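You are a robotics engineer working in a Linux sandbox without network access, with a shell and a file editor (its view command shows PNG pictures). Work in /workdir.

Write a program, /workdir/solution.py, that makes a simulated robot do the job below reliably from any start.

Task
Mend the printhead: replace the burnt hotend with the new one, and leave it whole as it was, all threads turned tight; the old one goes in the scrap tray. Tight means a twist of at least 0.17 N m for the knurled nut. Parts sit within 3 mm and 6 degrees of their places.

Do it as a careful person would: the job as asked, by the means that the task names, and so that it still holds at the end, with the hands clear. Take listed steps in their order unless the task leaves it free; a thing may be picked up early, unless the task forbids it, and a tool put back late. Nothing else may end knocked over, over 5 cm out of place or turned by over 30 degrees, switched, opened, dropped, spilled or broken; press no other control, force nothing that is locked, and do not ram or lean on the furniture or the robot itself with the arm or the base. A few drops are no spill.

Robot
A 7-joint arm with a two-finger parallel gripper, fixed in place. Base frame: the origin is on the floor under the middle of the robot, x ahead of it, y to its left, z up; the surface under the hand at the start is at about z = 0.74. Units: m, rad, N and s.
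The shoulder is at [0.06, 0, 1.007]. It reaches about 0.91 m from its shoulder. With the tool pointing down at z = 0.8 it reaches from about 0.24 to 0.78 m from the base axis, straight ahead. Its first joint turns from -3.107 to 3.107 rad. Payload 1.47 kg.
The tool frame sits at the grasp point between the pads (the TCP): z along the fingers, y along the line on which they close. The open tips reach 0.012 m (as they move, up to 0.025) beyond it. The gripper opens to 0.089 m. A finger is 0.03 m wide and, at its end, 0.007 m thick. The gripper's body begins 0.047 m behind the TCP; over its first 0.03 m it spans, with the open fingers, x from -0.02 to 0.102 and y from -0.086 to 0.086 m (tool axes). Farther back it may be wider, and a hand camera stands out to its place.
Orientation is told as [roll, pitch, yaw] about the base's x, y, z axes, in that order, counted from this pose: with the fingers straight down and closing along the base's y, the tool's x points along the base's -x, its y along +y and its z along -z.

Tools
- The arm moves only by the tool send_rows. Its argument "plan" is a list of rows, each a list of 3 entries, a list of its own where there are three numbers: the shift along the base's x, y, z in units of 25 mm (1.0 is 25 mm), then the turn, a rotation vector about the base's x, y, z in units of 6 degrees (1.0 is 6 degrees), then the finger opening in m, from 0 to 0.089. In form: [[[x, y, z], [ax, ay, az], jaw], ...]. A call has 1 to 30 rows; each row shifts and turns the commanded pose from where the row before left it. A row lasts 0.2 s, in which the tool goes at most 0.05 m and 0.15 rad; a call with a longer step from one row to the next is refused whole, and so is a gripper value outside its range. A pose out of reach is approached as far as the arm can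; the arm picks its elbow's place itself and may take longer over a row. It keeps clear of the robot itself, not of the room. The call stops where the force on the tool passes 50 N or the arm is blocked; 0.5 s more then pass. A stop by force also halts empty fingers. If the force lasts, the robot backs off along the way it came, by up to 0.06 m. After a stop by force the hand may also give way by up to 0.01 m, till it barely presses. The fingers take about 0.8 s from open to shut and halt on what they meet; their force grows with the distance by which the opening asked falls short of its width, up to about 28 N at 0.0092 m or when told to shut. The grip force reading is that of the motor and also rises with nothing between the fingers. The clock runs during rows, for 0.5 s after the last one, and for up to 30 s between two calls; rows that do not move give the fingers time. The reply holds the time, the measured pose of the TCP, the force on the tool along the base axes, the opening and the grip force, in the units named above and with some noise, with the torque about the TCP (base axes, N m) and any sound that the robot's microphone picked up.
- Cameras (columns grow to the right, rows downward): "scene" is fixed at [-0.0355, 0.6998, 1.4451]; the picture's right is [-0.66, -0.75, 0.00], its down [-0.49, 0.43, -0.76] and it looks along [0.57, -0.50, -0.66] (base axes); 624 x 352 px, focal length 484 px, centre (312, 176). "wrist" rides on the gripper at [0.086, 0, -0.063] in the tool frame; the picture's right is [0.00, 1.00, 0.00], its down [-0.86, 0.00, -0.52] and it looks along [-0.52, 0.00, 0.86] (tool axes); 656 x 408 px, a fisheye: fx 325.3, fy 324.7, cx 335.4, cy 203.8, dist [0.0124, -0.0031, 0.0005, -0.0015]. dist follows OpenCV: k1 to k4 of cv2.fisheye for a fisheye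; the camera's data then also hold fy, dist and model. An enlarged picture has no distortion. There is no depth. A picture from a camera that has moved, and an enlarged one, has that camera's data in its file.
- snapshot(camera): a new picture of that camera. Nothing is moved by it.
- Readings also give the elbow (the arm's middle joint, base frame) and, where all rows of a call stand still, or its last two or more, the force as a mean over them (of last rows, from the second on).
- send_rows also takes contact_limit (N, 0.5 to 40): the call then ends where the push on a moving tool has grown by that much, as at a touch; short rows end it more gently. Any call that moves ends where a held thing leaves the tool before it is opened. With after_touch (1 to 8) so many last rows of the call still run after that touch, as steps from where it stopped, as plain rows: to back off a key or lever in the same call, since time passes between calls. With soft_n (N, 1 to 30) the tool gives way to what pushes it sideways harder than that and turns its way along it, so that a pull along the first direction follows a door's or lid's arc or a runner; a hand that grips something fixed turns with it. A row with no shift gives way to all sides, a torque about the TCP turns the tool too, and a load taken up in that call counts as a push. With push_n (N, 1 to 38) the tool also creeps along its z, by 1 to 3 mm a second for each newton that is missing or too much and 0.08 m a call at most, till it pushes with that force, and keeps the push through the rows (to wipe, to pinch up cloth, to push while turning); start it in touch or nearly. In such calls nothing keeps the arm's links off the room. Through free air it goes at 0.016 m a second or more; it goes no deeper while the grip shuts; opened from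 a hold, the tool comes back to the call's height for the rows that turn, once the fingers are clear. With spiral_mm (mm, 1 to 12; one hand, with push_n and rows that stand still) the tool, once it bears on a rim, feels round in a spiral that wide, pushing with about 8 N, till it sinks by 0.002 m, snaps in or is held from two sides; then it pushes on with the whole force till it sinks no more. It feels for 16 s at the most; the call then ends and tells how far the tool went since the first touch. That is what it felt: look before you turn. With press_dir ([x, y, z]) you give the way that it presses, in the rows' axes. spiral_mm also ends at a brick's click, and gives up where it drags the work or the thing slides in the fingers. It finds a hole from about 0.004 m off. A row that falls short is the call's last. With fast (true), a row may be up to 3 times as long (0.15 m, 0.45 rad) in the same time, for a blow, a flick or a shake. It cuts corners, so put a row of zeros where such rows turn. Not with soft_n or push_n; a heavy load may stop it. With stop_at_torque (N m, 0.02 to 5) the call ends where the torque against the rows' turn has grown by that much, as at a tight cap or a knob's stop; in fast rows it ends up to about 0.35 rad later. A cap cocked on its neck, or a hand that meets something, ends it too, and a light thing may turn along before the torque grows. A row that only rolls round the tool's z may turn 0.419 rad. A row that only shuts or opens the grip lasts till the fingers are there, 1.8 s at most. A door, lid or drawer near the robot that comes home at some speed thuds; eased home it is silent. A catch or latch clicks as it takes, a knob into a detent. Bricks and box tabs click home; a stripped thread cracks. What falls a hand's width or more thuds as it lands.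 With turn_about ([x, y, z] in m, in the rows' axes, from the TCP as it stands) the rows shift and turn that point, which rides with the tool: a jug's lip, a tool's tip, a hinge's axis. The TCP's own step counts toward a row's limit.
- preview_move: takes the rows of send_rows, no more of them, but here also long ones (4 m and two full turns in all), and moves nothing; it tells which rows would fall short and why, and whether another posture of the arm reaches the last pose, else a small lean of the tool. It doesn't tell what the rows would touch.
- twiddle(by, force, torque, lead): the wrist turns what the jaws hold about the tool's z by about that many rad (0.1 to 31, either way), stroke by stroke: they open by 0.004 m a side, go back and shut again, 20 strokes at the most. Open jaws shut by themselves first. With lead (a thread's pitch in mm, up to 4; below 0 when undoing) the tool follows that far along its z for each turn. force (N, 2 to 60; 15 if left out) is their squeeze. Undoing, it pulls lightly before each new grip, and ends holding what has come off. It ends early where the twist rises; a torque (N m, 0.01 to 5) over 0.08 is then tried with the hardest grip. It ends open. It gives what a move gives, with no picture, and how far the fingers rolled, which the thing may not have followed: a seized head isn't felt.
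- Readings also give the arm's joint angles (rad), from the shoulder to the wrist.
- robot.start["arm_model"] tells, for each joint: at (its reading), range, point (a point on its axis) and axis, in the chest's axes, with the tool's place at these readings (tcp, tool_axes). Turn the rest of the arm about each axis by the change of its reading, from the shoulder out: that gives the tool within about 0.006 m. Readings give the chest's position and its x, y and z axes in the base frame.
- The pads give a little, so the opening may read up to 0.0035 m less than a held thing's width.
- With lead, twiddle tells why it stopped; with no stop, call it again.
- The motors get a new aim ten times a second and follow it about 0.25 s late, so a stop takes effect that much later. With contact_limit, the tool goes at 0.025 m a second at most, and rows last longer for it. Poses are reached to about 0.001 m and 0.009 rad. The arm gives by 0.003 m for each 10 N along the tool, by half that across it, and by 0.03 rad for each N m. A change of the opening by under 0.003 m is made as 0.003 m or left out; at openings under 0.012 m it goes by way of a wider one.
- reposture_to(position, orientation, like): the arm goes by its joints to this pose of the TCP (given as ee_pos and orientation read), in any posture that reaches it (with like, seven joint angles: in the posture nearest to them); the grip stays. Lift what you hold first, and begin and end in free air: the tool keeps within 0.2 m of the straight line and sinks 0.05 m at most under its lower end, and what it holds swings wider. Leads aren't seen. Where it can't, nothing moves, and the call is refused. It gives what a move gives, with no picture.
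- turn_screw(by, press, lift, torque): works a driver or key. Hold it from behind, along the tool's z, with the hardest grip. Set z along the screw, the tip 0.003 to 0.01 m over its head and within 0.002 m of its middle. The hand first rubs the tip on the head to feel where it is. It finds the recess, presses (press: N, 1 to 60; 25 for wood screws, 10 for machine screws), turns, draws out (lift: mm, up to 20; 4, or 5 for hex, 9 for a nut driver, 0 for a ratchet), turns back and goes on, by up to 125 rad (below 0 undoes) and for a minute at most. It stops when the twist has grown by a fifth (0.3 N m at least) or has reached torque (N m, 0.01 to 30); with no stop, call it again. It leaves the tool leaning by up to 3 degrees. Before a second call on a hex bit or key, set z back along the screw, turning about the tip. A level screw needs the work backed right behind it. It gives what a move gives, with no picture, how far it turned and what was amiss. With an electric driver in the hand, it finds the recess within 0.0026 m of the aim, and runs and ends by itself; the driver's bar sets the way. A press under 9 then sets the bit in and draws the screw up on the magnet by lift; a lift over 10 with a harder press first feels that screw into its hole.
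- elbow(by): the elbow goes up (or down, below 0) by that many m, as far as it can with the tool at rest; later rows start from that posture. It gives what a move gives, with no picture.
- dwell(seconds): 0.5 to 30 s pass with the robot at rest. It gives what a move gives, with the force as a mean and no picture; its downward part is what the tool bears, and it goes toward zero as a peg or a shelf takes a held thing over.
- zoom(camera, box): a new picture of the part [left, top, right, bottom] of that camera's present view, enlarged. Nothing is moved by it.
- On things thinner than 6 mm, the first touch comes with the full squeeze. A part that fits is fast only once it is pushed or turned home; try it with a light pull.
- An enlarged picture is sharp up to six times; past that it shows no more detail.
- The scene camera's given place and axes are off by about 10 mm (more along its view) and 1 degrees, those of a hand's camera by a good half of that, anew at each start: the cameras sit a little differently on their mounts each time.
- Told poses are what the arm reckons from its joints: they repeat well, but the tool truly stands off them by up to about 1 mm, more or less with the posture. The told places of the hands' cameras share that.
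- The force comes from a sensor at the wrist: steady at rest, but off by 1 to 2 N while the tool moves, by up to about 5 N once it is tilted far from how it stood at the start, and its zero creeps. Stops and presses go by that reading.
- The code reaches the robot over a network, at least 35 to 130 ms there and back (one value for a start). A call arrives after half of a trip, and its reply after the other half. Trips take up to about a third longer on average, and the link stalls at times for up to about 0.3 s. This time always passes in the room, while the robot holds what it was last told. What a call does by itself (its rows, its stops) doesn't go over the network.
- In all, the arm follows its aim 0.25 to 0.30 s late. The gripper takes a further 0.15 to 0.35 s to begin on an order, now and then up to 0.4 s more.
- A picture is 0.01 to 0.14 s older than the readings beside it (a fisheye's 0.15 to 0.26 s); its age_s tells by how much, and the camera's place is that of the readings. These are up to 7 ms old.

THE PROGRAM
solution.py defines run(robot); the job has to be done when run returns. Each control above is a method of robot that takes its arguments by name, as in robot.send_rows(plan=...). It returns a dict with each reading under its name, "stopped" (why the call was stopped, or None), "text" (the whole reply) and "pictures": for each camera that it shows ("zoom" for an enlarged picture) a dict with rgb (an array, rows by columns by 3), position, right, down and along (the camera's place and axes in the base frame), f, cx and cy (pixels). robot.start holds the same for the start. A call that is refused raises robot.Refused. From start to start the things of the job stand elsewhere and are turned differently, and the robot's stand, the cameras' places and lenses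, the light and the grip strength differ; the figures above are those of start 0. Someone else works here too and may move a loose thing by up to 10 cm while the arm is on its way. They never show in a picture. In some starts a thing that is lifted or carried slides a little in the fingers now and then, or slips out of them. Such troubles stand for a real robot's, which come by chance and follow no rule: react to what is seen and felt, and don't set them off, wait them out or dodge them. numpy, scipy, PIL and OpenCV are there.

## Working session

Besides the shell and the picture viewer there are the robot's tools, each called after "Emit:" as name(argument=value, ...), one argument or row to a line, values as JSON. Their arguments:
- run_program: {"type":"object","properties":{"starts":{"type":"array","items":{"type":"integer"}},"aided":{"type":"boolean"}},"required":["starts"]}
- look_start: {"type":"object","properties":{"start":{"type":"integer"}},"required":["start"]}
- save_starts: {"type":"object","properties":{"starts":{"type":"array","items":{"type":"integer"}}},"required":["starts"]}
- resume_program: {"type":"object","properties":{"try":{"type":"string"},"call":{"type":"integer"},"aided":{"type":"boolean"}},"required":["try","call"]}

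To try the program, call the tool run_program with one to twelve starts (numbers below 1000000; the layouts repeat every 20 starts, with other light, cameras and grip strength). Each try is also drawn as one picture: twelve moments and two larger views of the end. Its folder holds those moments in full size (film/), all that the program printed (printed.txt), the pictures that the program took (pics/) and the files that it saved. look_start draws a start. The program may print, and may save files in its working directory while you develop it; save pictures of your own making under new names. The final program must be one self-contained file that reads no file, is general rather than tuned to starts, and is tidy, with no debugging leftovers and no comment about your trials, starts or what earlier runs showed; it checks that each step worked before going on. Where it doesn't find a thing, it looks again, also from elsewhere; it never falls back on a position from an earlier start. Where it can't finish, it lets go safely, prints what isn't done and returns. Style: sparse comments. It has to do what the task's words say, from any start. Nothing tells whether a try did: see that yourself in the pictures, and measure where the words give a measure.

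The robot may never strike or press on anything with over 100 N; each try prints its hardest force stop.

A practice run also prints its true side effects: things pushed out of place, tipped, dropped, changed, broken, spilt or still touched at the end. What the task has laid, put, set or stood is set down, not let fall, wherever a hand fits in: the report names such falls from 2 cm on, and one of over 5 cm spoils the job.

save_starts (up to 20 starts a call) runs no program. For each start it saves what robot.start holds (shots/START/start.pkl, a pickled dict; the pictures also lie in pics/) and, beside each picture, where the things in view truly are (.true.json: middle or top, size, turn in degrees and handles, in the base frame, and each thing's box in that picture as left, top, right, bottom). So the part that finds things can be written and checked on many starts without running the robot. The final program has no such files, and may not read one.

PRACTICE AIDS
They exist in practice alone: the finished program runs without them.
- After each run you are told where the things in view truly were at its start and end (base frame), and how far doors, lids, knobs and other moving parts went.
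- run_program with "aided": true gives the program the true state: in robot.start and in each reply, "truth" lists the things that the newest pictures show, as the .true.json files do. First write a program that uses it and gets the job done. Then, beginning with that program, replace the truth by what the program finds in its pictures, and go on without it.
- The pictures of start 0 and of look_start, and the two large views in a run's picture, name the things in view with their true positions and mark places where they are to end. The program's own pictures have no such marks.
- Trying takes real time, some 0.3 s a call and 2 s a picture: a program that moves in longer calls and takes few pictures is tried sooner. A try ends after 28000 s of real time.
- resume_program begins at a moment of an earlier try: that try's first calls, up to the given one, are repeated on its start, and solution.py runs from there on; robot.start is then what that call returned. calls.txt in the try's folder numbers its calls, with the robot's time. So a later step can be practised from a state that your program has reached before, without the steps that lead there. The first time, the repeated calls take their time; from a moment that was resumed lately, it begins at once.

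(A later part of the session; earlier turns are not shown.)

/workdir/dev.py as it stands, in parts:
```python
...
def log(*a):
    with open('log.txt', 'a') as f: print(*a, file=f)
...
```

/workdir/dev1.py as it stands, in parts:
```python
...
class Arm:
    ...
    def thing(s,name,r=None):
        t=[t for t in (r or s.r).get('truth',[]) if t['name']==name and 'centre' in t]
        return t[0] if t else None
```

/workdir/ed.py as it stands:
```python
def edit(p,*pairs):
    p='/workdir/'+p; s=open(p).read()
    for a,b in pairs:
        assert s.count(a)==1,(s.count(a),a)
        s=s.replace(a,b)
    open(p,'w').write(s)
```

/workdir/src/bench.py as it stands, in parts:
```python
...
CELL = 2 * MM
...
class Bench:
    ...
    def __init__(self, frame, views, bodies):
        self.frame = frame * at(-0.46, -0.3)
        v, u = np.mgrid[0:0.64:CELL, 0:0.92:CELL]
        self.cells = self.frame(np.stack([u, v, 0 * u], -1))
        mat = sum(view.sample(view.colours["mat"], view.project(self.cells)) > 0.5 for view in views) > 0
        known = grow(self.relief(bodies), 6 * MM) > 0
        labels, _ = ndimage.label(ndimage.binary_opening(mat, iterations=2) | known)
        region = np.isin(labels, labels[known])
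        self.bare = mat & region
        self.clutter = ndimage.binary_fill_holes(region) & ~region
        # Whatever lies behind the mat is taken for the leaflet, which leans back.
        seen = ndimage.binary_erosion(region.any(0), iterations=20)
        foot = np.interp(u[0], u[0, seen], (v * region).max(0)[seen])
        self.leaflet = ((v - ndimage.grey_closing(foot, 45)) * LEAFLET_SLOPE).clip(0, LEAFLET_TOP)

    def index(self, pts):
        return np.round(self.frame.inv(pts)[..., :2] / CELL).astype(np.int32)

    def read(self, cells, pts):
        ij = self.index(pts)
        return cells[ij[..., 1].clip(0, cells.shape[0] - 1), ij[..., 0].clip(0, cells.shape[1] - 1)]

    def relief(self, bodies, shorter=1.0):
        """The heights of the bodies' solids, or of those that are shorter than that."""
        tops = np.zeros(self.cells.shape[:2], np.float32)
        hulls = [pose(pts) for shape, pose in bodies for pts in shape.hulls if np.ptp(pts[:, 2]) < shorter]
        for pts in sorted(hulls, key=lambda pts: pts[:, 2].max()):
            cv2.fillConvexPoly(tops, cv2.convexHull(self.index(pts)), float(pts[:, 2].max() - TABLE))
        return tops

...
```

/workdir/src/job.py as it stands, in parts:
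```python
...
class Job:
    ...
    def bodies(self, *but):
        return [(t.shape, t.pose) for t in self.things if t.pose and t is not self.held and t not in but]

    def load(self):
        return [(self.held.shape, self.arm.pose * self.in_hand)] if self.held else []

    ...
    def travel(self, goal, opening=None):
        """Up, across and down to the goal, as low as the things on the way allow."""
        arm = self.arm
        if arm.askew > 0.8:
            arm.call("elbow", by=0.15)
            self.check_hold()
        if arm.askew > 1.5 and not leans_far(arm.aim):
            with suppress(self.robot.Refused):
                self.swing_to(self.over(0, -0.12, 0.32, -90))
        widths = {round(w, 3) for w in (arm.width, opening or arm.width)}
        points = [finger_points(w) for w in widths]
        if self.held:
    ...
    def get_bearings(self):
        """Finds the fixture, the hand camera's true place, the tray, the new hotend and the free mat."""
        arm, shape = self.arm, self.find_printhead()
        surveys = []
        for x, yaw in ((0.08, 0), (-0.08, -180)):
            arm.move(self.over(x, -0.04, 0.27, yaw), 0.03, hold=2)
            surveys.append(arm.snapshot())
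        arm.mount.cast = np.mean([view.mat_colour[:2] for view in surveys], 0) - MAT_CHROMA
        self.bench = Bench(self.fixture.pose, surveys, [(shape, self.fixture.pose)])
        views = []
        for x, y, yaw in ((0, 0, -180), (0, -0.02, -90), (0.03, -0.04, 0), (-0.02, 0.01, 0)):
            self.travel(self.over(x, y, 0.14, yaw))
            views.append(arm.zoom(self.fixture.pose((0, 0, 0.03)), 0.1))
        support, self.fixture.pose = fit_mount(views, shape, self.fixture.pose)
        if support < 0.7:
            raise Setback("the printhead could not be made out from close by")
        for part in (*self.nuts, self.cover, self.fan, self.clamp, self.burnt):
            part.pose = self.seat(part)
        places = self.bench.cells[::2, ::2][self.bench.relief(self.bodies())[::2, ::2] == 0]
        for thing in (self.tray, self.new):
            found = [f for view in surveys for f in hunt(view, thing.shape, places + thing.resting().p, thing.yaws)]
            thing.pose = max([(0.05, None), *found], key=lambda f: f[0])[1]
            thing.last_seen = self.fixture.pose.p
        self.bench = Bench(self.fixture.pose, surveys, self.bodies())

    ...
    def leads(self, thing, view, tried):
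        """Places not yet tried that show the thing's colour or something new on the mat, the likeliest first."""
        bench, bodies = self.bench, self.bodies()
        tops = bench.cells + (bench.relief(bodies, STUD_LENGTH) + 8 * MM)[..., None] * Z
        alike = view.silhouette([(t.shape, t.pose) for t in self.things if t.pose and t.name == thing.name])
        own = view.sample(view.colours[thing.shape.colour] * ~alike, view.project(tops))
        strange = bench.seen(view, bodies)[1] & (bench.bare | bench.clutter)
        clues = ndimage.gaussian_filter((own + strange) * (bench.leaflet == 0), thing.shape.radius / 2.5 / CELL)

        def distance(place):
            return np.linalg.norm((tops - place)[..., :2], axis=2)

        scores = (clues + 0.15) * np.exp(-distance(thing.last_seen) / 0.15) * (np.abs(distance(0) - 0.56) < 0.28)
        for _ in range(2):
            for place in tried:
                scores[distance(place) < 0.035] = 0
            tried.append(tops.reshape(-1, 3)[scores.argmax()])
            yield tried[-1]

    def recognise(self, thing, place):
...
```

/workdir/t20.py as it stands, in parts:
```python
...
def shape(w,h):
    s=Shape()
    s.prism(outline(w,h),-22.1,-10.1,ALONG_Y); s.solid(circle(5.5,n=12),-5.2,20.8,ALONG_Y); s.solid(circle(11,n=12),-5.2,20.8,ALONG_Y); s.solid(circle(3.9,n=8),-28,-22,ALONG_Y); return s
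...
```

```bash
cd /workdir && cat src/things.py src/arm.py; cat dev.py | head -120; cat t24.py
```

```text
# Things

DOWN = np.diag([-1.0, 1.0, -1.0])


def hand(x, y, z, yaw=0.0, lean=0.0):
    """A pose of the tool; a lean lifts its camera."""
    return Pose((x, y, z), rot(z=yaw) @ DOWN @ rot(y=lean))


class Grip:
    """The tool's pose in a thing's axes. Its use is to "seat" the thing, to "turn" it over or just to "move" it.

    The thing is taken with its axis `up` upward and laid down with `then` upward.
    """

    def __init__(self, use, cost, pose, width, up, then, rolls):
        self.use, self.cost, self.pose, self.width, self.up, self.then = use, cost, pose, width, up, then
        self.opening, self.rolls = width + 11 * MM, rolls

    def squared(self, pose):
        """A thing that rolls about its y is gripped from above however it has rolled."""
        return pose * Pose(R=rot(y=np.arctan2(pose.R[2, 0], pose.R[2, 2]))) if self.rolls else pose

    def suits(self, pose):
        return self.squared(pose).R[2] @ self.up > np.cos(40 * DEG)

    def tool(self, pose, above=0.0):
        return self.squared(pose) * self.pose.shifted(above * self.up)


class Thing:
    """Looks the same every 1/turns of a turn; seat is its place on the fixture, entry the way down to it."""

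    def __init__(self, name, shape, turns, seat=None, entry=0.0, rolls=False):
        self.name, self.shape, self.seat, self.entry, self.rolls = name, shape, seat, entry, rolls
        self.symmetries = [at(yaw=2 * PI * k / turns) for k in range(turns)]
        self.yaws = np.arange(0, 2 * PI / turns, 15 * DEG)
        self.ups, self.grips = [Z], []
        # Poses for which it is easily mistaken.
        self.aliases = [Pose(shape.middle, rot(x=PI)) * Pose(-shape.middle)]
        self.pose = self.last_seen = None

    def lose(self, pose):
        """Its pose is no longer known; that one was the last."""
        self.pose, self.last_seen = None, pose(self.shape.middle)

    def twins(self, pose):
        return [pose * symmetry for symmetry in self.symmetries]

    def resting(self, up=Z):
        """Its pose on a floor through the origin, that axis upward."""
        return Pose((0, 0, -(self.shape.corners @ up).min()), righting(up))

    def levelled(self, pose):
        """The nearest pose in which it lies flat on the table."""
        up = max((s.R @ up for up in self.ups for s in self.symmetries), key=lambda up: pose.R[2] @ up)
        R = righting(pose.R @ up) @ pose.R
        x, y, _ = pose(self.shape.middle) - R @ self.shape.middle
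        return Pose((x, y, TABLE + self.resting(up).p[2]), R)

    def add_grip(self, use, cost, point, width, up=Z, side=-X, lean=0, turn=0, depth=4, along=0):
        """The tips go that deep past the point and the camera stands on that side; in mm and degrees."""
        reach, then = tip_reach(width * MM), np.cos(turn * DEG) * up + np.sin(turn * DEG) * side
        axes = np.c_[side, np.cross(side, up), -up] @ rot(y=lean * DEG)
        pose = Pose((point + along * side) * MM, axes) * at(z=depth * MM - reach)
        for axis, way in ((up, up), (then, side * (turn > 0))):
            clearance = (pose([(-0.0155, 0, reach), (0.0155, 0, reach)]) @ axis).min() + self.resting(axis).p[2]
            pose = pose.shifted(way * max(0, 2 * MM - clearance))
        x, _, z = pose.inv(np.array(point) * MM)
        bites = use != "move" or abs(x) < 13.5 * MM and z < reach + 1.5 * MM
        if bites and pose.inv(self.shape.corners)[:, 2].min() > -0.04:
            self.grips += [Grip(use, cost + abs(s.yaw), s * pose, width * MM, s.R @ up, s.R @ then, self.rolls)
                           for s in self.symmetries]

    def add_spare_grips(self, point, size, falls=(), lean=30, turn=90):
        """For a thing that has fallen; falls pairs each axis that may then be up with the one to turn up next."""
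        def add(use, cost, point, up, side, *posture):
            across = np.abs(np.cross(up, side))
            if across @ size < 70:
                point = point * (1 - across) + self.shape.middle / MM * across
                self.add_grip(use, cost + across @ size / 10, point, across @ size, up, side, *posture)

        for up, then in falls:
            self.ups.append(up)
            add("turn", 0, point, up, then, -lean, turn)
        for up, side, along, depth, tip in product(self.ups, (X, -X, Y, -Y, Z, -Z), (0, -7, 7), (4, 0), (0, 15, -15, 30, -30)):
            if up @ side == 0:
                add("move", 60 + abs(along) + abs(tip) + 8 * (4 - depth), point, up, side, tip, 0, depth, along)


def make_things():
    cradle = at(0, -7.7 * MM, 29 * MM)
    nuts = [Thing("nut", nut_shape(), 24, at(side * STUD_X * MM, 0, 66 * MM), 4.5 * MM) for side in (1, -1)]
    cover = Thing("fan cover", cover_shape(), 2, at(z=50 * MM), 27 * MM)
    fan = Thing("fan", fan_shape(), 4, at(z=46 * MM), 4 * MM)
    clamp = Thing("clamp", clamp_shape(), 2, at(z=18 * MM), 59 * MM)
    burnt = Thing("burnt hotend", hotend_shape("dark", "other"), 1, cradle, rolls=True)
    new = Thing("new hotend", hotend_shape("blue", "other"), 1, cradle, 12 * MM, rolls=True)
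    for thing, height, width in ((nuts[0], 8, 25), (nuts[1], 8, 25), (cover, 8.6, 46), (fan, 11.2, 40), (clamp, 27.6, 46)):
        for lean in (0, 15):
            thing.add_grip("seat", lean, (0, 0, height + lean / 10), width, lean=lean)
    for hotend, best in ((burnt, 20), (new, 0)):
        hotend.aliases = [at(y=(k * FIN_PITCH + 15.6 * flip) * MM, yaw=PI * flip) for k in range(-2, 3) for flip in (0, 1)]
        # By the heater block, which squares it between the fingers.
        for lean in (0, 10, 20):
            hotend.add_grip("seat", abs(lean - best) / 10, (0, -24, 0), 18, side=Y, lean=lean)
        for lean in (0, -10):
            hotend.add_grip("move", 30 - lean / 10, (0, -24, 0), 18, side=-Y, lean=lean)
        hotend.add_spare_grips(np.array((0, 8, 0)), (22, 61, 22))
    flat, tall = [(-Z, X), (X, Z)], [(-Z, X), (X, Z), (Y, X)]
    for nut in nuts:
        nut.add_spare_grips(np.array((0, 0, 8.5)), (25, 25, 14), flat, 20, 75)
    cover.add_spare_grips(np.array((30, 8, 8)), (84, 46, 16), tall)
    fan.add_spare_grips(np.array((8, 0, 7.5)), (40, 40, 15), flat)
    clamp.add_spare_grips(np.array((30, 8, 16)), (84, 46, 32), tall)
    return nuts, cover, fan, clamp, burnt, new, Thing("scrap tray", tray_shape(), 2)
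# The arm

WRIST_RANGE = 2.75
ARM_LENGTH, HAND_LENGTH, WRIST_OFFSET = 0.649, 0.247, 0.076


def heading(tool):
    return Pose(R=tool.R @ DOWN).yaw


def wrist_angle(tool):
    """About where the last joint stands when the elbow is up."""
    return wrap(azimuth(tool.p) - heading(tool) - PI)


def leans_far(tool):
    return tool.R[2, 2] > -0.8


def leg(start, goal, step):
    """Poses from the start to the goal, turning the way that the last joint allows."""
    turn = wrap(heading(goal) - heading(start))
    wrist = wrist_angle(start) + wrap(azimuth(goal.p) - azimuth(start.p)) - turn
    if abs(wrist) > PI and abs(turn) > 0.2:
        turn += 2 * PI * np.sign(wrist)
    shift, lean = goal.p - start.p, rotvec(rot(z=-turn) @ goal.R @ start.R.T)
    n = int(max(np.linalg.norm(shift) / step, (abs(turn) + np.linalg.norm(lean)) / 0.14)) + 1
    return [Pose(start.p + shift * k, rot(z=turn * k) @ rot(*lean * k) @ start.R) for k in np.arange(1, n + 1) / n]


class Arm:
    """Keeps the commanded pose (aim) and the last readings."""

    def __init__(self, robot):
        self.robot, self.now = robot, robot.start
        self.aim, self.jaw = self.pose, min(0.089, self.width)
        self.mount = Mount(robot.start["pictures"]["wrist"], self.pose)
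        self.lens = View(robot.start["pictures"]["wrist"])
        self.shoulder = np.array(robot.start["chest position"]) + robot.start["arm_model"]["point"][1]

    @property
    def pose(self):
        return Pose(self.now["ee_pos"], Rotation.from_euler("xyz", self.now["orientation"]).as_matrix() @ DOWN)

    @property
    def width(self):
        return self.now["gripper_width"]

    @property
    def stopped(self):
        return self.now["stopped"] or ""

    @property
    def askew(self):
        """How far the elbow has drifted to the side, which takes room from the wrist."""
        return abs(self.now["joint angles"][2])

    def reaches(self, tool):
        d = self.shoulder - tool((0, 0, -HAND_LENGTH))
        along = d @ tool.R[:, 2]
        stretch = np.hypot(np.sqrt(d @ d - along ** 2) - WRIST_OFFSET, along)
        # The hand can lean far only across the arm.
        least, most = (0.9, 2.3) if leans_far(tool) else (0, WRIST_RANGE)
        return (0.16 < stretch < ARM_LENGTH - 0.012 and np.hypot(*tool.p[:2]) > 0.28
                and least <= abs(wrist_angle(tool)) < most)

    def call(self, name, **args):
        """Runs one of the robot's own motions."""
        self.now = getattr(self.robot, name)(**args)
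        self.aim = self.pose

    def line(self, goal, step):
        """Poses from the aim to the goal. The hand takes on and gives up a steep lean on the spot."""
        stops = [self.aim, goal]
        if np.linalg.norm(self.aim.to(goal)[3:]) > 0.5:
            stops[1:1] = [hand(*tool.p, heading(tool)) for tool in stops if leans_far(tool)]
        return [tool for a, b in zip(stops, stops[1:]) for tool in leg(a, b, step)]

    def follow(self, poses, hold=0, **limits):
        """True if the tool went all the way."""
        poses = poses + poses[-1:] * hold
        for k in range(0, len(poses), 30):
            part = poses[k:k + 30]
            steps = [a.to(b) for a, b in zip([self.aim] + part, part)]
            plan = [[(d[:3] / 0.025).tolist(), (d[3:] / (6 * DEG)).tolist(), float(self.jaw)] for d in steps]
            self.now = self.robot.send_rows(plan=plan, **limits)
            if self.stopped or "out of reach" in self.now["text"]:
                self.aim = self.pose
                return False
            self.aim = part[-1]
        return True

    def move(self, goal, step=0.02, hold=0, **limits):
        return self.follow(self.line(goal, step), hold, **limits)

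    def lift(self, dz, step=0.01, **limits):
        return self.move(self.aim.raised(dz), step, **limits)

    def roll(self, angle, step=0.4, **limits):
        n = int(abs(angle) / step) + 1
        return self.follow([self.aim * at(yaw=angle * k / n) for k in range(1, n + 1)], **limits)

    def set_jaw(self, opening):
        if opening != self.jaw:
            self.jaw = opening
            self.follow([self.aim])

    def settle(self, goal, within=0.25 * MM):
        """Shifts the aim until the measured pose is level with the goal."""
        for gain in (0.8, 0.6, 0.6, 0.5, 0.5):
            miss = self.pose.to(goal)
            if np.hypot(*miss[:2]) < within and abs(miss[2]) < MM and np.linalg.norm(miss[3:]) < within / 0.03:
                break
            self.move(self.aim.moved(miss * gain))

    def view(self, reply):
        return View(next(iter(reply["pictures"].values())), self.mount, self.now["ee_pos"], self.width)

    def snapshot(self):
        return self.view(self.robot.snapshot(camera="wrist"))

    def zoom(self, point, radius):
        camera, lens = self.pose * self.mount.pose, self.lens
        half = np.clip(lens.pic["f"] * radius / np.linalg.norm(point - camera.p), 40, lens.h / 2 - 1)
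        x, y = lens.project(point, camera).clip(half, (lens.w - half, lens.h - half))
        box = [int(v) for v in (x - half, y - half, x + half, y + half)]
        return self.view(self.robot.zoom(camera="wrist", box=box))
# ---- dev hooks
import pickle, time, traceback, os
np.set_printoptions(precision=4, suppress=True, linewidth=200)
LOG = []
def log(*a):
    with open('log.txt', 'a') as f: print(*a, file=f)
class Spy:
    def __init__(s, robot, n=0): s.r = robot; s.start = robot.start; s.Refused = robot.Refused; s.n = n; s.truth = {}
    def __getattr__(s, name):
        f = getattr(s.r, name)
        def g(**kw):
            try: r = f(**kw)
            except s.r.Refused as e:
                log('REFUSED', name, str(e)[:200]); raise
            s.n += 1
            for t in r.get('truth') or []:
                if 'centre' in t: s.truth[t['name']] = t
            s.last_truth = r.get('truth') or getattr(s, 'last_truth', None)
            if 'ee_pos' in r:
                ex = [l[:110] for l in r['text'].split('\n') if l.split(':')[0] not in ('time','ee_pos','orientation','ft_force','ft_torque','gripper_width','grasp_force','joint angles','elbow','chest position','chest axes',"joints allow a turn about the tool's z of",'mean force')]
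                a = {k: v for k, v in kw.items() if k != 'plan'}
                if 'plan' in kw: a['n'] = len(kw['plan']); a['d'] = (np.sum([p[0] for p in kw['plan']], 0) * 25).round(1).tolist()
                ex += [(t['centre'][2], t['yaw']) for t in r.get('truth') or [] if name == 'twiddle' and 'nut' in t['name']]
                log(f"  {s.n} {name if name != 'send_rows' else ''} {a} t{r['time']}", *[str(r[k]).replace(' ', '') for k in ('ee_pos', 'orientation', 'ft_force', 'gripper_width', 'grasp_force')], r['ft_torque'][2], 'j3,7', r['joint angles'][2], r['joint angles'][6], ex or '')
            return r
        return g
def mm(p): return (np.array(p) * 1e3).round(1).tolist()
def show(p): return None if p is None else f"{mm(p.p)} yaw {p.yaw / DEG:.1f} tilt {p.tilt / DEG:.1f}"
JOB = None
_support = View.support
def support(view, shape, pose, others=()):
    s = _support(view, shape, pose, others)
    name = next((t.name for t in JOB.things if t.shape is shape), 'head')
    log(f"    fit#{JOB.robot.n} {name}{' (held)' if JOB.held and JOB.held.shape is shape else ''} support {s:.2f} {show(pose)}", 'fx', show(JOB.fixture.pose.inv * pose))
    pickle.dump(dict(key=[*view.pic['position'], view.pic['cx'], view.pic['cy'], view.pic['f']], n=JOB.robot.n, name=name, held=bool(JOB.held and JOB.held.shape is shape), pose=(pose.p, pose.R), tcp=view.tool.p, w=JOB.arm.width, s=s, told=(view.mount.told.p, view.mount.told.R), mount=(view.mount.pose.p, view.mount.pose.R), cast=view.mount.cast,
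                     others=[(next(t.name for t in JOB.things if t.shape is sh), po.p, po.R) for sh, po in others]), open('fits.pkl', 'ab'))
    return s
View.support = support
def _note(cls):
    def init(self, msg): Exception.__init__(self, msg); log('!!', cls.__name__, msg); 'slipped' in str(msg) or EVENTS.append(str(msg)[:45])
    cls.__init__ = init
_note(Setback); _note(Unfinished)
def pk(p): return None if p is None else (p.p, p.R)
def up(p): return None if p is None else Pose(*p)
def save(job, tag):
    a = job.arm; b = job.bench
    st = dict(n=job.robot.n, told=pk(a.mount.told), mount=pk(a.mount.pose), cast=a.mount.cast, aim=pk(a.aim), jaw=a.jaw, lens=a.lens.pic, shoulder=a.shoulder, now={k: v for k, v in a.now.items() if k != 'pictures'},
              poses=[pk(t.pose) for t in job.things], seats=[pk(t.seat) for t in job.things], bench=(pk(b.frame), b.bare, b.clutter, b.leaflet.astype(np.float16)),
              last=[t.last_seen for t in job.things], held=job.held and job.things.index(job.held), in_hand=pk(job.in_hand), grip=job.held and job.held.grips.index(job.grip))
    pickle.dump(st, open(f'state_{tag}.pkl', 'wb')); log('== saved', tag, 'call', job.robot.n)
def restore(robot, path):
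    global JOB
    st = pickle.load(open(path, 'rb')); spy = Spy(robot, st['n'])
    spy.start = dict(st['now'], pictures=dict(wrist=st['lens']), arm_model=dict(point=[0, np.zeros(3)]))
    JOB = job = globals().get("_Job", Job)(spy); a = job.arm
    a.mount.told, a.mount.pose, a.mount.cast, a.aim, a.jaw, a.shoulder = up(st['told']), up(st['mount']), st['cast'], up(st['aim']), st['jaw'], st['shoulder']
    for t, p, q in zip(job.things, st['poses'], st['seats']): t.pose, t.seat = up(p), up(q)
    b = job.bench = Bench.__new__(Bench); b.frame = up(st['bench'][0]); b.bare, b.clutter, b.leaflet = st['bench'][1], st['bench'][2], st['bench'][3].astype(float)
    v, u = np.mgrid[0:0.64:CELL, 0:0.92:CELL]; b.cells = b.frame(np.stack([u, v, 0 * u], -1))
    if st['held']: job.held = job.things[st['held']]; job.grip = job.held.grips[st['grip']]
    for t, p in zip(job.things, st.get('last', [])): t.last_seen = p
    job.in_hand = up(st['in_hand'])
    return job
def fresh(robot):
    global JOB
    JOB = Job(Spy(robot)); return JOB
def mapimg(job, name):
    b = job.bench; h = b.heights(job.bodies()) - TABLE
    im = np.dstack([b.bare * 160, (h * 3000).clip(0, 255), b.clutter * 255]).astype(np.uint8)[::-1]
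    cv2.imwrite(name, im)
EVENTS = []; NREC = [0]
NAMES = {'nut': 'knurled nut', 'fan cover': 'grey fan cover', 'fan': 'black fan', 'clamp': 'purple clamp'}
_identify = identify
def identify(views, thing, place, drop, others, seats):
    global support
    View.support = _support; t0 = time.time()
    s, pose = _identify(views, thing, place, drop, others, seats)
    View.support = support
    job = JOB; found = pose; pose = pose or Pose(place); m = pose(thing.shape.middle)
    c = [x for x in getattr(job.robot, 'last_truth', None) or [] if x['name'] == NAMES.get(thing.name, thing.name) and 'centre' in x]
    c = min(c, key=lambda x: np.linalg.norm(np.array(x['centre']) - m)) if c else None
    err = np.abs(m - c['centre']).max() * 1e3 if c else -1
    log('IDENTIFY', thing.name, f'{s:.2f}', 'fx', show(job.fixture.pose.inv * pose), 'truth', c and (mm(job.fixture.pose.inv(c['centre'])), c['tilt']), f'err {err:.1f} {time.time() - t0:.0f}s')
    EVENTS.append(f"[{s:.2f} e{err:.0f} t{pose.tilt / DEG:.0f}/{c and c['tilt']}]")
    a = job.arm
    pickle.dump(dict(name=thing.name, last=place, truth=c, views=[(x.pic, x.tool.p, a.width) for x in views[:1] + views], mount=(pk(a.mount.told), pk(a.mount.pose), a.mount.cast), poses=[pk(x.pose) for x in job.things], idx=job.things.index(thing), frame=pk(job.bench.frame)), open(f'drop_{NREC[0]:02d}.pkl', 'wb')); NREC[0] += 1
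    return s, found
import resource
import time
rss('python')
from fitview import *
rss('imports')
import re
run='runs/032_start13'; F=fits('032_start13'); f=F[0]
m=nominal(); m.told=Pose(*f['told']); m.pose=m.told; m.cast=f['cast']
L=open(run+'/log.txt').read().split('\n'); ee=lambda n:[float(x) for x in re.search(r't[\d.]+ \[([^\]]*)\]',next(l for l in L if l.startswith(f'  {n} '))).group(1).split(',')]
n,c,fa,cl,b,nw,tr=make_things(); shape=printhead_shape([*n,c,cl]); rss('things')
places = grid(0.85, 6 * MM) + (0, 0, TABLE); places = places[np.abs(np.hypot(places[:, 0], places[:, 1]) - 0.55) < 0.3]
for p in('000_scene','000_wrist','005_wrist'):
    r=hunt(View(loadpic(f'{run}/pics/{p}.png')),shape,places,np.arange(24)*15*DEG); rss('hunt '+p)
rough=r[0][1]
S=[View(loadpic(f'{run}/pics/{p}_wrist.png'),m,ee(k),.0888) for p,k in(('007',5),('010',7))]
bench=Bench(rough,S,[(shape,rough)]); rss('bench')
V=[View(loadpic(f'{run}/pics/{p}_zoom.png'),m,ee(k),.0888) for p,k in(('014',10),('016',12),('019',14),('021',16))]; print(V[0].rgb.shape)
s,pose=fit_mount(V,shape,rough); rss('fit_mount')
pl=bench.cells[::2,::2].reshape(-1,3)
for t in(tr,nw):
    [hunt(v,t.shape,pl+t.resting().p,t.yaws) for v in S]; rss('hunt '+t.name)
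```

```bash
cd /workdir && cat full.py; ls runs/036_start22 | head -30; ls runs/036_start22/pics | head -20; grep -n "MEM\|TRUE" runs/036_start22/log.txt | head -5 | cut -c1-400; python3 - <<'E'
import cv2, numpy as np
ims=[]
for s in (22,29,37):
    import glob
    P=sorted(glob.glob(f'runs/036_start{s}/pics/*_wrist.png'))[:5]
    print(P)
    row=[cv2.imread(p) for p in P[-2:]]
    m=cv2.imread(f'runs/036_start{s}/map1.png'); m=cv2.resize(m,(int(m.shape[1]*408/m.shape[0]),408))
    ims.append(np.hstack(row+[m]))
cv2.imwrite('/tmp/m.png',cv2.resize(np.vstack(ims),None,fx=.8,fy=.8))
E
```

```text
_run, _Job, _persist = run, Job, Job.persist
def Job(robot):
    global JOB
    JOB = _Job(robot); return JOB
COUNT = [0]; TRUE = {}
def persist(job, step, *args):
    log('=====', step.__name__, *[a.name for a in args])
    r = _persist(job, step, *args)
    COUNT[0] += 1; save(JOB, str(COUNT[0]))
    if COUNT[0] in (1, 6): mapimg(JOB, f'map{COUNT[0]}.png')
    if COUNT[0] in (1, 8, 9, 10, 11, 13):
        log('TRUE', COUNT[0], [(t['name'].split()[-1] if 'hotend' not in t['name'] else t['name'][:3], t['centre'], t['yaw'], t['tilt']) for t in job.robot.last_truth or [] if 'centre' in t])
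    return r
_Job.persist = persist
def run(robot):
    import resource
    try: _run(Spy(robot))
    except Exception:
        log(traceback.format_exc()); print(traceback.format_exc()[-600:])
    log('MEM', resource.getrusage(0).ru_maxrss // 1024, 'CPU', round(time.process_time()))
calls.txt
drop_00.pkl
drop_01.pkl
drop_02.pkl
drop_03.pkl
drop_04.pkl
drop_05.pkl
drop_06.pkl
drop_07.pkl
drop_08.pkl
drop_09.pkl
drop_10.pkl
drop_11.pkl
drop_12.pkl
drop_13.pkl
drop_14.pkl
drop_15.pkl
drop_16.pkl
drop_17.pkl
drop_18.pkl
drop_19.pkl
drop_20.pkl
drop_21.pkl
drop_22.pkl
drop_23.pkl
drop_24.pkl
drop_25.pkl
drop_26.pkl
drop_27.pkl
drop_28.pkl
000_scene.json
000_scene.png
000_wrist.json
000_wrist.png
004_wrist.json
004_wrist.png
006_wrist.json
006_wrist.png
009_wrist.json
009_wrist.png
013_zoom.json
013_zoom.png
015_zoom.json
015_zoom.png
018_zoom.json
018_zoom.png
020_zoom.json
020_zoom.png
024_zoom.json
024_zoom.png
48:TRUE 1 [('new', [0.365, 0.189, 0.751], -139.0, 0), ('clamp', [0.465, 0.22, 0.774], -90.0, 0), ('fan', [0.465, 0.22, 0.793], -90.0, 0), ('cover', [0.465, 0.22, 0.798], -90.0, 0), ('nut', [0.465, 0.253, 0.813], -90.0, 0), ('nut', [0.465, 0.187, 0.813], -90.0, 0), ('bur', [0.458, 0.22, 0.769], -90.0, 0), ('leaflet', [0.69, 0.23, 0.873], -87.0, 0), ('tray', [0.412, 0.419, 0.753], -115.0, 0)]
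875:MEM 277 CPU 549
['runs/036_start22/pics/000_wrist.png', 'runs/036_start22/pics/004_wrist.png', 'runs/036_start22/pics/006_wrist.png', 'runs/036_start22/pics/009_wrist.png', 'runs/036_start22/pics/1000_wrist.png']
['runs/036_start29/pics/000_wrist.png', 'runs/036_start29/pics/005_wrist.png', 'runs/036_start29/pics/007_wrist.png', 'runs/036_start29/pics/010_wrist.png', 'runs/036_start29/pics/1001_wrist.png']
['runs/036_start37/pics/000_wrist.png', 'runs/036_start37/pics/005_wrist.png', 'runs/036_start37/pics/007_wrist.png', 'runs/036_start37/pics/010_wrist.png', 'runs/036_start37/pics/1008_wrist.png']
```

View /tmp/m.png

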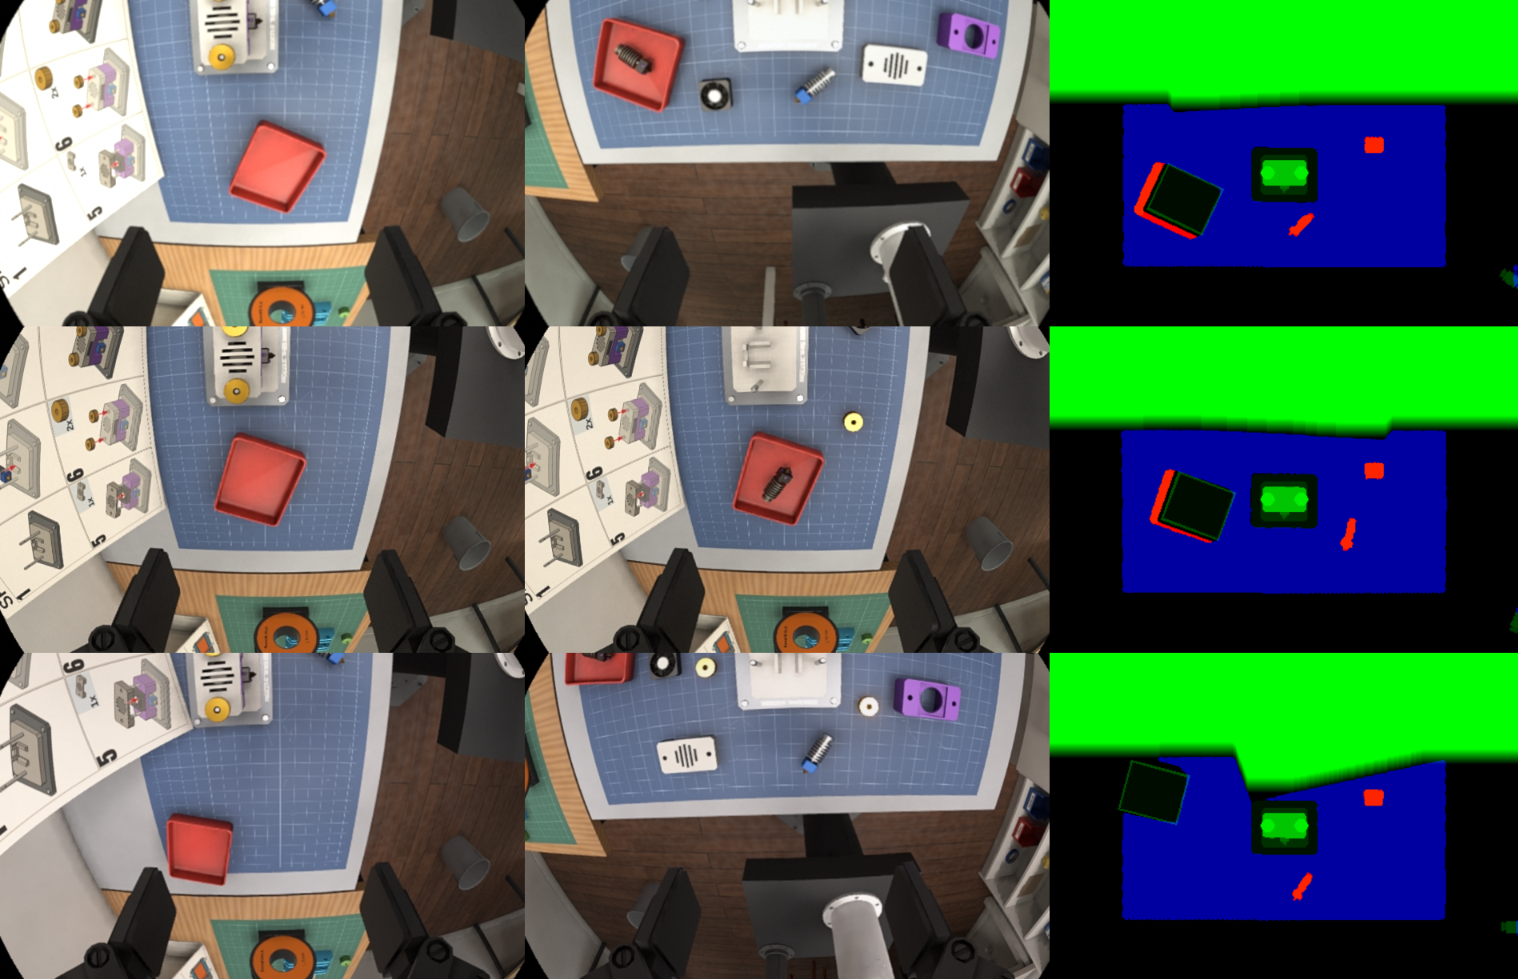

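```bash
cd /workdir && grep -n "!!\|IDENTIFY\|=====" runs/036_start32/log.txt | cut -c1-210 | sed -n 6,30p; python3 - <<'E'
import cv2, numpy as np, pickle,glob
ims=[]
for p in sorted(glob.glob('runs/036_start32/drop_*.pkl'))[:6]:
    d=pickle.load(open(p,'rb'))
    ims.append(np.vstack([cv2.resize(np.asarray(v[0]['rgb'])[...,::-1].astype(np.uint8),(300,300)) for v in d['views'][1:]]))
cv2.imwrite('/tmp/m.png',np.hstack(ims))
E
```

```text
307:!! Setback the fan slipped out of the fingers
313:IDENTIFY fan 0.92 fx [-156.2, 21.8, -1.6] yaw 179.7 tilt 0.5 truth ([-156.5, 21.2, 7.0], 0) err 1.1 9s
333:===== take_off clamp
355:===== discard burnt hotend
371:!! Setback the burnt hotend slipped out of the fingers
377:IDENTIFY burnt hotend 0.00 fx [170.0, 54.0, 8.0] yaw 134.8 tilt 0.0 truth ([0.4, -7.5, 29.0], 83) err 163.5 12s
380:IDENTIFY burnt hotend 0.87 fx [0.2, -7.3, 27.9] yaw -0.2 tilt 4.0 truth ([0.4, -7.5, 29.0], 83) err 1.1 20s
399:IDENTIFY scrap tray 0.82 fx [-208.1, -88.5, 0.0] yaw 157.0 tilt 0.0 truth ([-208.4, -88.2, 13.0], 0) err 0.4 7s
416:IDENTIFY burnt hotend 0.00 fx [-174.0, -4.0, 8.0] yaw 134.8 tilt 0.0 truth ([-25.3, -81.0, 11.0], 159) err 159.5 11s
419:IDENTIFY burnt hotend 0.00 fx [-128.0, -26.0, 8.0] yaw 134.8 tilt 0.0 truth ([-25.3, -81.0, 11.0], 159) err 111.4 9s
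425:IDENTIFY burnt hotend 0.00 fx [-34.0, -230.0, 8.0] yaw 134.8 tilt 0.0 truth ([-25.3, -81.0, 11.0], 159) err 111.4 16s
428:IDENTIFY burnt hotend 0.00 fx [-208.0, -88.0, 12.0] yaw 134.8 tilt 0.0 truth ([-25.3, -81.0, 11.0], 159) err 134.6 8s
435:IDENTIFY burnt hotend 0.00 fx [-220.0, -6.0, 8.0] yaw 134.8 tilt 0.0 truth ([-25.3, -81.0, 11.0], 159) err 190.5 10s
438:IDENTIFY burnt hotend 0.00 fx [-162.0, -38.0, 8.0] yaw 134.8 tilt 0.0 truth ([-25.3, -81.0, 11.0], 159) err 126.9 9s
444:IDENTIFY burnt hotend 0.00 fx [-242.0, -70.0, 12.0] yaw 134.8 tilt 0.0 truth ([-25.3, -81.0, 11.0], 159) err 160.6 14s
447:IDENTIFY burnt hotend 0.00 fx [-198.0, -34.0, 8.0] yaw 134.8 tilt 0.0 truth ([-25.3, -81.0, 11.0], 159) err 155.1 12s
453:IDENTIFY burnt hotend 0.00 fx [-128.0, -62.0, 8.0] yaw 134.8 tilt 0.0 truth ([-25.3, -81.0, 11.0], 159) err 85.9 11s
456:IDENTIFY burnt hotend 0.00 fx [-176.0, -104.0, 12.0] yaw 134.8 tilt 0.0 truth ([-25.3, -81.0, 11.0], 159) err 123.2 10s
462:IDENTIFY burnt hotend 0.00 fx [-140.0, -96.0, 8.0] yaw 134.8 tilt 0.0 truth ([-25.3, -81.0, 11.0], 159) err 92.1 10s
465:IDENTIFY burnt hotend 0.00 fx [-78.0, -232.0, 8.0] yaw 134.8 tilt 0.0 truth ([-25.3, -81.0, 11.0], 159) err 144.0 6s
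466:!! Setback the burnt hotend was not found
472:IDENTIFY burnt hotend 0.00 fx [-166.0, -8.0, 8.0] yaw 134.8 tilt 0.0 truth ([-25.3, -81.0, 11.0], 159) err 151.0 8s
475:IDENTIFY burnt hotend 0.00 fx [-128.0, -26.0, 8.0] yaw 134.8 tilt 0.0 truth ([-25.3, -81.0, 11.0], 159) err 111.4 7s
481:IDENTIFY burnt hotend 0.00 fx [-34.0, -230.0, 8.0] yaw 134.8 tilt 0.0 truth ([-25.3, -81.0, 11.0], 159) err 111.4 9s
484:IDENTIFY burnt hotend 0.00 fx [-208.0, -88.0, 12.0] yaw 134.8 tilt 0.0 truth ([-25.3, -81.0, 11.0], 159) err 134.6 7s
```

View /tmp/m.png

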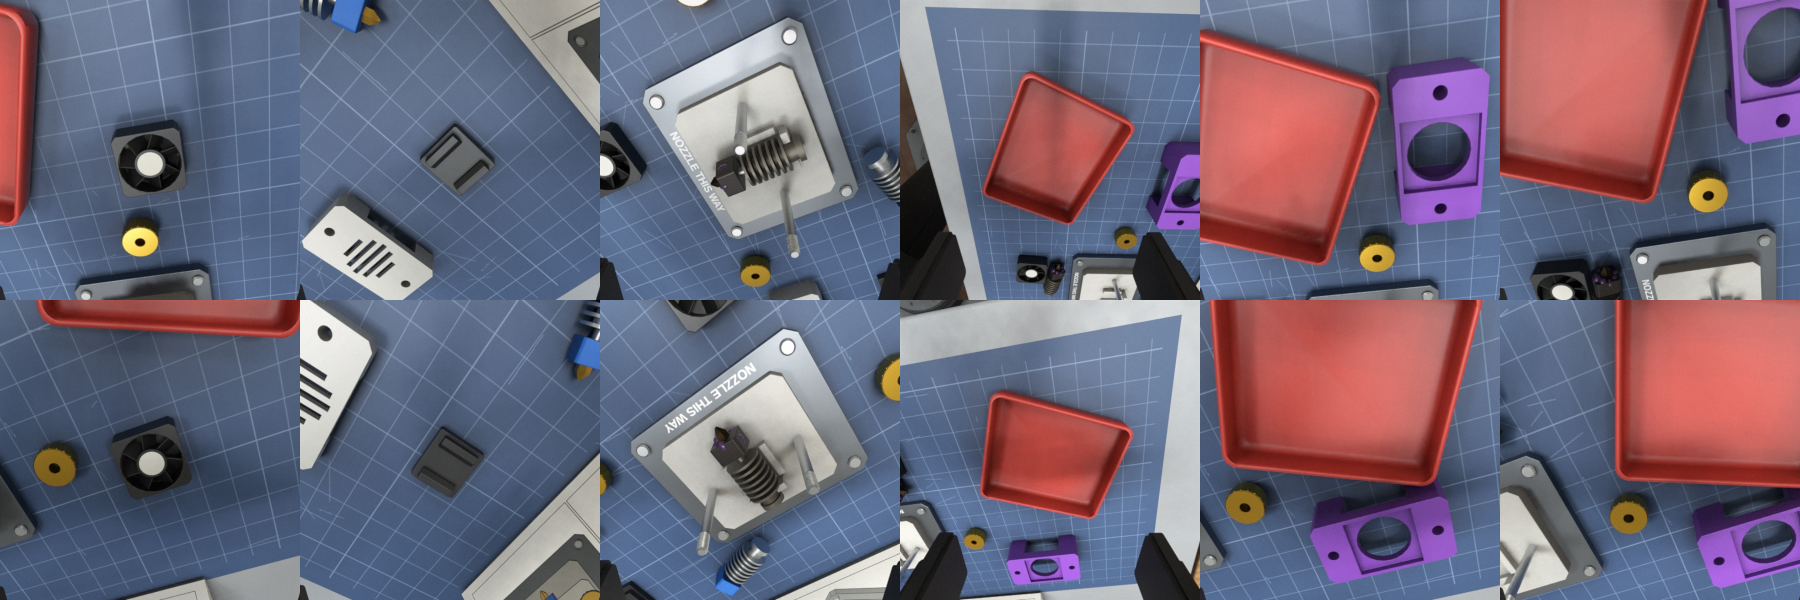

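```bash
cd /workdir && sed -n 386,414p runs/036_start32/log.txt | cut -c1-250
```

```text
  352  {'n': 1, 'd': [0.0, 0.3, -8.0]} t536.7 [0.3892,-0.2191,0.816] [-0.004,0.168,2.356] [0.2,0.0,-0.3] 0.0285 0.1 -0.01 j3,7 -0.23 0.295 
  353  {'contact_limit': 6, 'n': 7, 'd': [-0.1, 0.1, -27.0]} t538.7 [0.389,-0.2185,0.789] [-0.004,0.168,2.358] [-0.1,0.1,0.0] 0.0285 0.1 0.0 j3,7 -0.229 0.272 
    fit#354 burnt hotend support 0.83 [407.4, -238.6, 767.9] yaw -134.6 tilt 4.0 fx [0.6, -8.2, 27.9] yaw 0.2 tilt 4.0
  355  {'n': 1, 'd': [-1.0, -0.7, -0.4]} t539.9 [0.3881,-0.2189,0.7879] [0.0,0.174,2.367] [0.4,-0.1,-0.1] 0.0285 0.0 -0.01 j3,7 -0.232 0.278 
  356  {'n': 1, 'd': [-0.2, -0.3, 0.4]} t540.7 [0.3879,-0.2201,0.7878] [0.005,0.171,2.36] [0.3,0.2,-0.4] 0.0285 0.1 -0.01 j3,7 -0.236 0.293 
  357  {'n': 1, 'd': [-0.1, 0.5, 0.4]} t541.5 [0.3878,-0.2192,0.7891] [0.0,0.166,2.361] [0.5,-0.3,0.0] 0.0285 0.1 -0.01 j3,7 -0.232 0.274 
  358  {'n': 1, 'd': [0.0, 0.0, 0.0]} t542.7 [0.3876,-0.219,0.789] [0.0,0.164,2.361] [0.4,0.0,-0.1] 0.018 28.0 0.0 j3,7 -0.232 0.274 
  359  {'n': 4, 'd': [0.0, 0.0, 6.0]} t544.1 [0.3875,-0.2191,0.7947] [0.0,0.164,2.36] [0.4,0.2,-0.3] 0.018 28.2 -0.02 j3,7 -0.234 0.281 
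  360  {'n': 7, 'd': [0.0, 0.0, 62.7]} t546.1 [0.3879,-0.219,0.858] [0.0,0.164,2.361] [0.0,0.1,-0.5] 0.018 27.7 0.0 j3,7 -0.227 0.311 
  361  {'n': 19, 'd': [108.9, 181.8, 102.4]} t550.5 [0.4961,-0.0369,0.9601] [-0.002,0.002,-1.64] [0.2,0.0,-0.3] 0.0888 0.1 0.0 j3,7 -0.152 -1.574 
  363  {'n': 6, 'd': [0.4, 5.0, -48.0]} t552.5 [0.4966,-0.0322,0.9123] [-0.003,-0.002,-2.337] [0.4,0.1,0.1] 0.0888 0.2 0.0 j3,7 -0.122 -0.876 
  364  {'contact_limit': 8, 'n': 5, 'd': [0.0, 0.0, -32.0]} t554.6 [0.4962,-0.0324,0.8799] [-0.003,0.0,-2.335] [0.3,0.1,0.2] 0.0888 0.1 0.0 j3,7 -0.122 -0.885 
  366  {'n': 12, 'd': [0.0, 0.0, 0.0]} t557.7 [0.4962,-0.0321,0.8803] [-0.002,0.0,-0.939] [0.3,0.0,0.1] 0.0888 0.0 0.0 j3,7 -0.106 -2.276 
IDENTIFY scrap tray 0.82 fx [-208.1, -88.5, 0.0] yaw 157.0 tilt 0.0 truth ([-208.4, -88.2, 13.0], 0) err 0.4 7s
  368  {'n': 7, 'd': [1.1, -0.9, -10.0]} t564.1 [0.4976,-0.0334,0.8698] [-0.004,0.0,-1.639] [0.3,-0.1,0.0] 0.0888 0.1 0.0 j3,7 -0.115 -1.583 
    fit#369 scrap tray support 0.88 [498.1, -33.8, 740.0] yaw 22.2 tilt 0.0 fx [-208.7, -88.3, 0.0] yaw 157.0 tilt 0.0
  370  {'n': 13, 'd': [-27.3, -3.4, -59.2]} t567.9 [0.4698,-0.0371,0.8109] [-0.004,0.177,-3.014] [0.3,0.2,-0.2] 0.0888 0.1 -0.01 j3,7 -0.159 -0.339 
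    fit#371 burnt hotend (held) support 0.23 [488.8, -34.2, 791.5] yaw -82.6 tilt 12.6 fx [-201.8, -94.6, 51.5] yaw 52.2 tilt 12.6
    fit#372 scrap tray support 0.83 [498.3, -34.2, 740.0] yaw 22.3 tilt 0.0 fx [-208.5, -87.8, 0.0] yaw 157.1 tilt 0.0
  373  {'contact_limit': 5, 'n': 8, 'd': [0.0, 0.0, -30.0]} t570.9 [0.4702,-0.0373,0.7802] [-0.004,0.177,-3.012] [0.1,0.2,0.1] 0.0888 0.2 -0.01 j3,7 -0.134 -0.412 
  374  {'contact_limit': 2.5, 'n': 13, 'd': [0.0, 0.0, -12.4]} t573.0 [0.4701,-0.0369,0.7764] [-0.004,0.177,-3.012] [0.1,0.0,0.5] 0.0888 0.5 0.01 j3,7 -0.127 -0.422 ['stopped in row 7: the force on the tool changed by as much as was asked; the comman
  375  {'n': 1, 'd': [0.0, 0.0, 0.0]} t574.6 [0.4721,-0.0362,0.7789] [-0.005,0.183,-3.016] [0.7,1.5,4.7] 0.0303 1.6 0.01 j3,7 -0.127 -0.417 
  376  {'n': 5, 'd': [0.0, 0.0, 35.0]} t576.2 [0.4696,-0.0373,0.8114] [-0.004,0.176,-3.016] [0.1,0.2,0.0] 0.0285 0.1 -0.01 j3,7 -0.161 -0.332 
  377  {'n': 2, 'd': [0.7, -0.4, 0.0]} t577.2 [0.4711,-0.0377,0.8116] [0.005,0.176,-3.014] [0.1,0.0,-0.1] 0.0285 0.1 0.0 j3,7 -0.161 -0.314 
    fit#378 burnt hotend support 0.31 [489.1, -24.4, 755.0] yaw -73.5 tilt 0.0 fx [-209.0, -101.3, 15.0] yaw 61.3 tilt 0.0
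  379  {'n': 2, 'd': [0.0, 0.0, 16.6]} t578.7 [0.4707,-0.0375,0.8282] [0.005,0.178,-3.014] [0.1,-0.1,-0.1] 0.0285 0.1 0.0 j3,7 -0.162 -0.286 
  380  {'n': 13, 'd': [27.5, 3.5, 132.0]} t581.9 [0.4985,-0.0335,0.9602] [0.007,-0.002,-1.639] [0.0,0.0,0.1] 0.0888 0.0 -0.01 j3,7 -0.197 -1.56 
  382  {'n': 8, 'd': [35.2, -84.0, -68.6]} t584.3 [0.5336,-0.1176,0.8918] [0.002,0.002,-2.492] [0.4,-0.1,0.0] 0.0888 0.0 0.0 j3,7 -0.283 -0.932 
  383  {'contact_limit': 8, 'n': 3, 'd': [0.0, 0.0, -11.4]} t585.5 [0.5331,-0.1178,0.8803] [0.002,0.002,-2.491] [0.4,-0.2,0.3] 0.0888 0.0 0.01 j3,7 -0.281 -0.939 
```

```bash
cd /workdir && python3 - <<'E'
from ed import edit
edit('src/job.py',
('''        arm = self.arm
        if arm.askew > 0.8:''','''        arm, opening = self.arm, None if self.held else opening
        if arm.askew > 0.8:'''),
('''        places = self.bench.cells[::2, ::2][self.bench.relief(self.bodies())[::2, ::2] == 0]
''','''        places = self.bench.cells[::2, ::2][(self.bench.around & (self.bench.relief(self.bodies()) == 0))[::2, ::2]]
'''),
('''        clues = ndimage.gaussian_filter((own + strange) * (bench.leaflet == 0), thing.shape.radius / 2.5 / CELL)
''','''        clues = ndimage.gaussian_filter((own + strange) * (bench.leaflet == 0), thing.shape.radius / 2.5 / CELL)
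'''),
('''        scores = (clues + 0.15) * np.exp(-distance(thing.last_seen) / 0.15) * (np.abs(distance(0) - 0.56) < 0.28)
        for _ in range(2):
            for place in tried:
''','''        for _ in range(2):
            # The search widens with every place tried.
            nearness = np.exp(-distance(thing.last_seen) / (0.15 + 0.1 * len(tried)))
            scores = (clues + 0.15 / (1 + len(tried))) * nearness * bench.around * (np.abs(distance(0) - 0.56) < 0.28)
            for place in tried:
'''))
edit('src/bench.py',
('''        self.clutter = ndimage.binary_fill_holes(region) & ~region
''','''        self.clutter = ndimage.binary_fill_holes(region) & ~region
        self.around = ndimage.distance_transform_edt(~(region | self.clutter)) * CELL < 0.06
'''))
edit('dev.py',
('''    if st['held']: job.held''','''    b.around = ndimage.distance_transform_edt(~ndimage.binary_fill_holes(b.bare | b.clutter)) * CELL < 0.06
    if st['held']: job.held'''))
E
for d in runs/032_* runs/034_* runs/036_*; do python3 - $d <<'E'
import sys,re,ast
d=sys.argv[1]
try: L=open(d+'/log.txt').read().split('\n')
except: sys.exit()
o=[]
for l in L:
    if l.startswith('TRUE'):
        n=l.split()[1]; T=ast.literal_eval(l[l.index('['):])
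        o+= [f"{n}:{t[3]}" for t in T if t[0]=='new']
print(d[5:],*o)
E
done
```

```text
032_start0
032_start10
032_start13
032_start14
032_start15
032_start16
032_start18
032_start19
032_start3
032_start5
032_start7
032_start8
034_start0 1:0 8:1 9:1 10:1 11:1 13:1
034_start13 1:0
034_start16 1:0 8:2 9:2 10:2 11:2 13:2
034_start21 1:0 8:0 9:0 10:0 11:0 13:0
034_start24 1:0 8:3 9:3 10:3 11:3 13:3
034_start5 1:0 8:0 9:0 10:0 11:0 13:0
034_start7 1:0 8:1 9:1 10:1 11:1 13:1
034_start8 1:0 8:2 9:2 10:2 11:2 13:2
036_start22 1:0
036_start23 1:0 8:2 9:2 10:2 11:2 13:2
036_start26 1:0 8:7 9:7 10:7 11:7 13:7
036_start29 1:0
036_start31 1:0 8:3 9:3 10:3 11:3 13:3
036_start32 1:0
036_start33 1:0 8:2 9:2 10:2 11:2 13:2
036_start37 1:0
036_start39 1:0 8:92 9:92 10:92 11:92 13:92
036_start40 1:0 8:2 9:2 10:2 11:2 13:2
```

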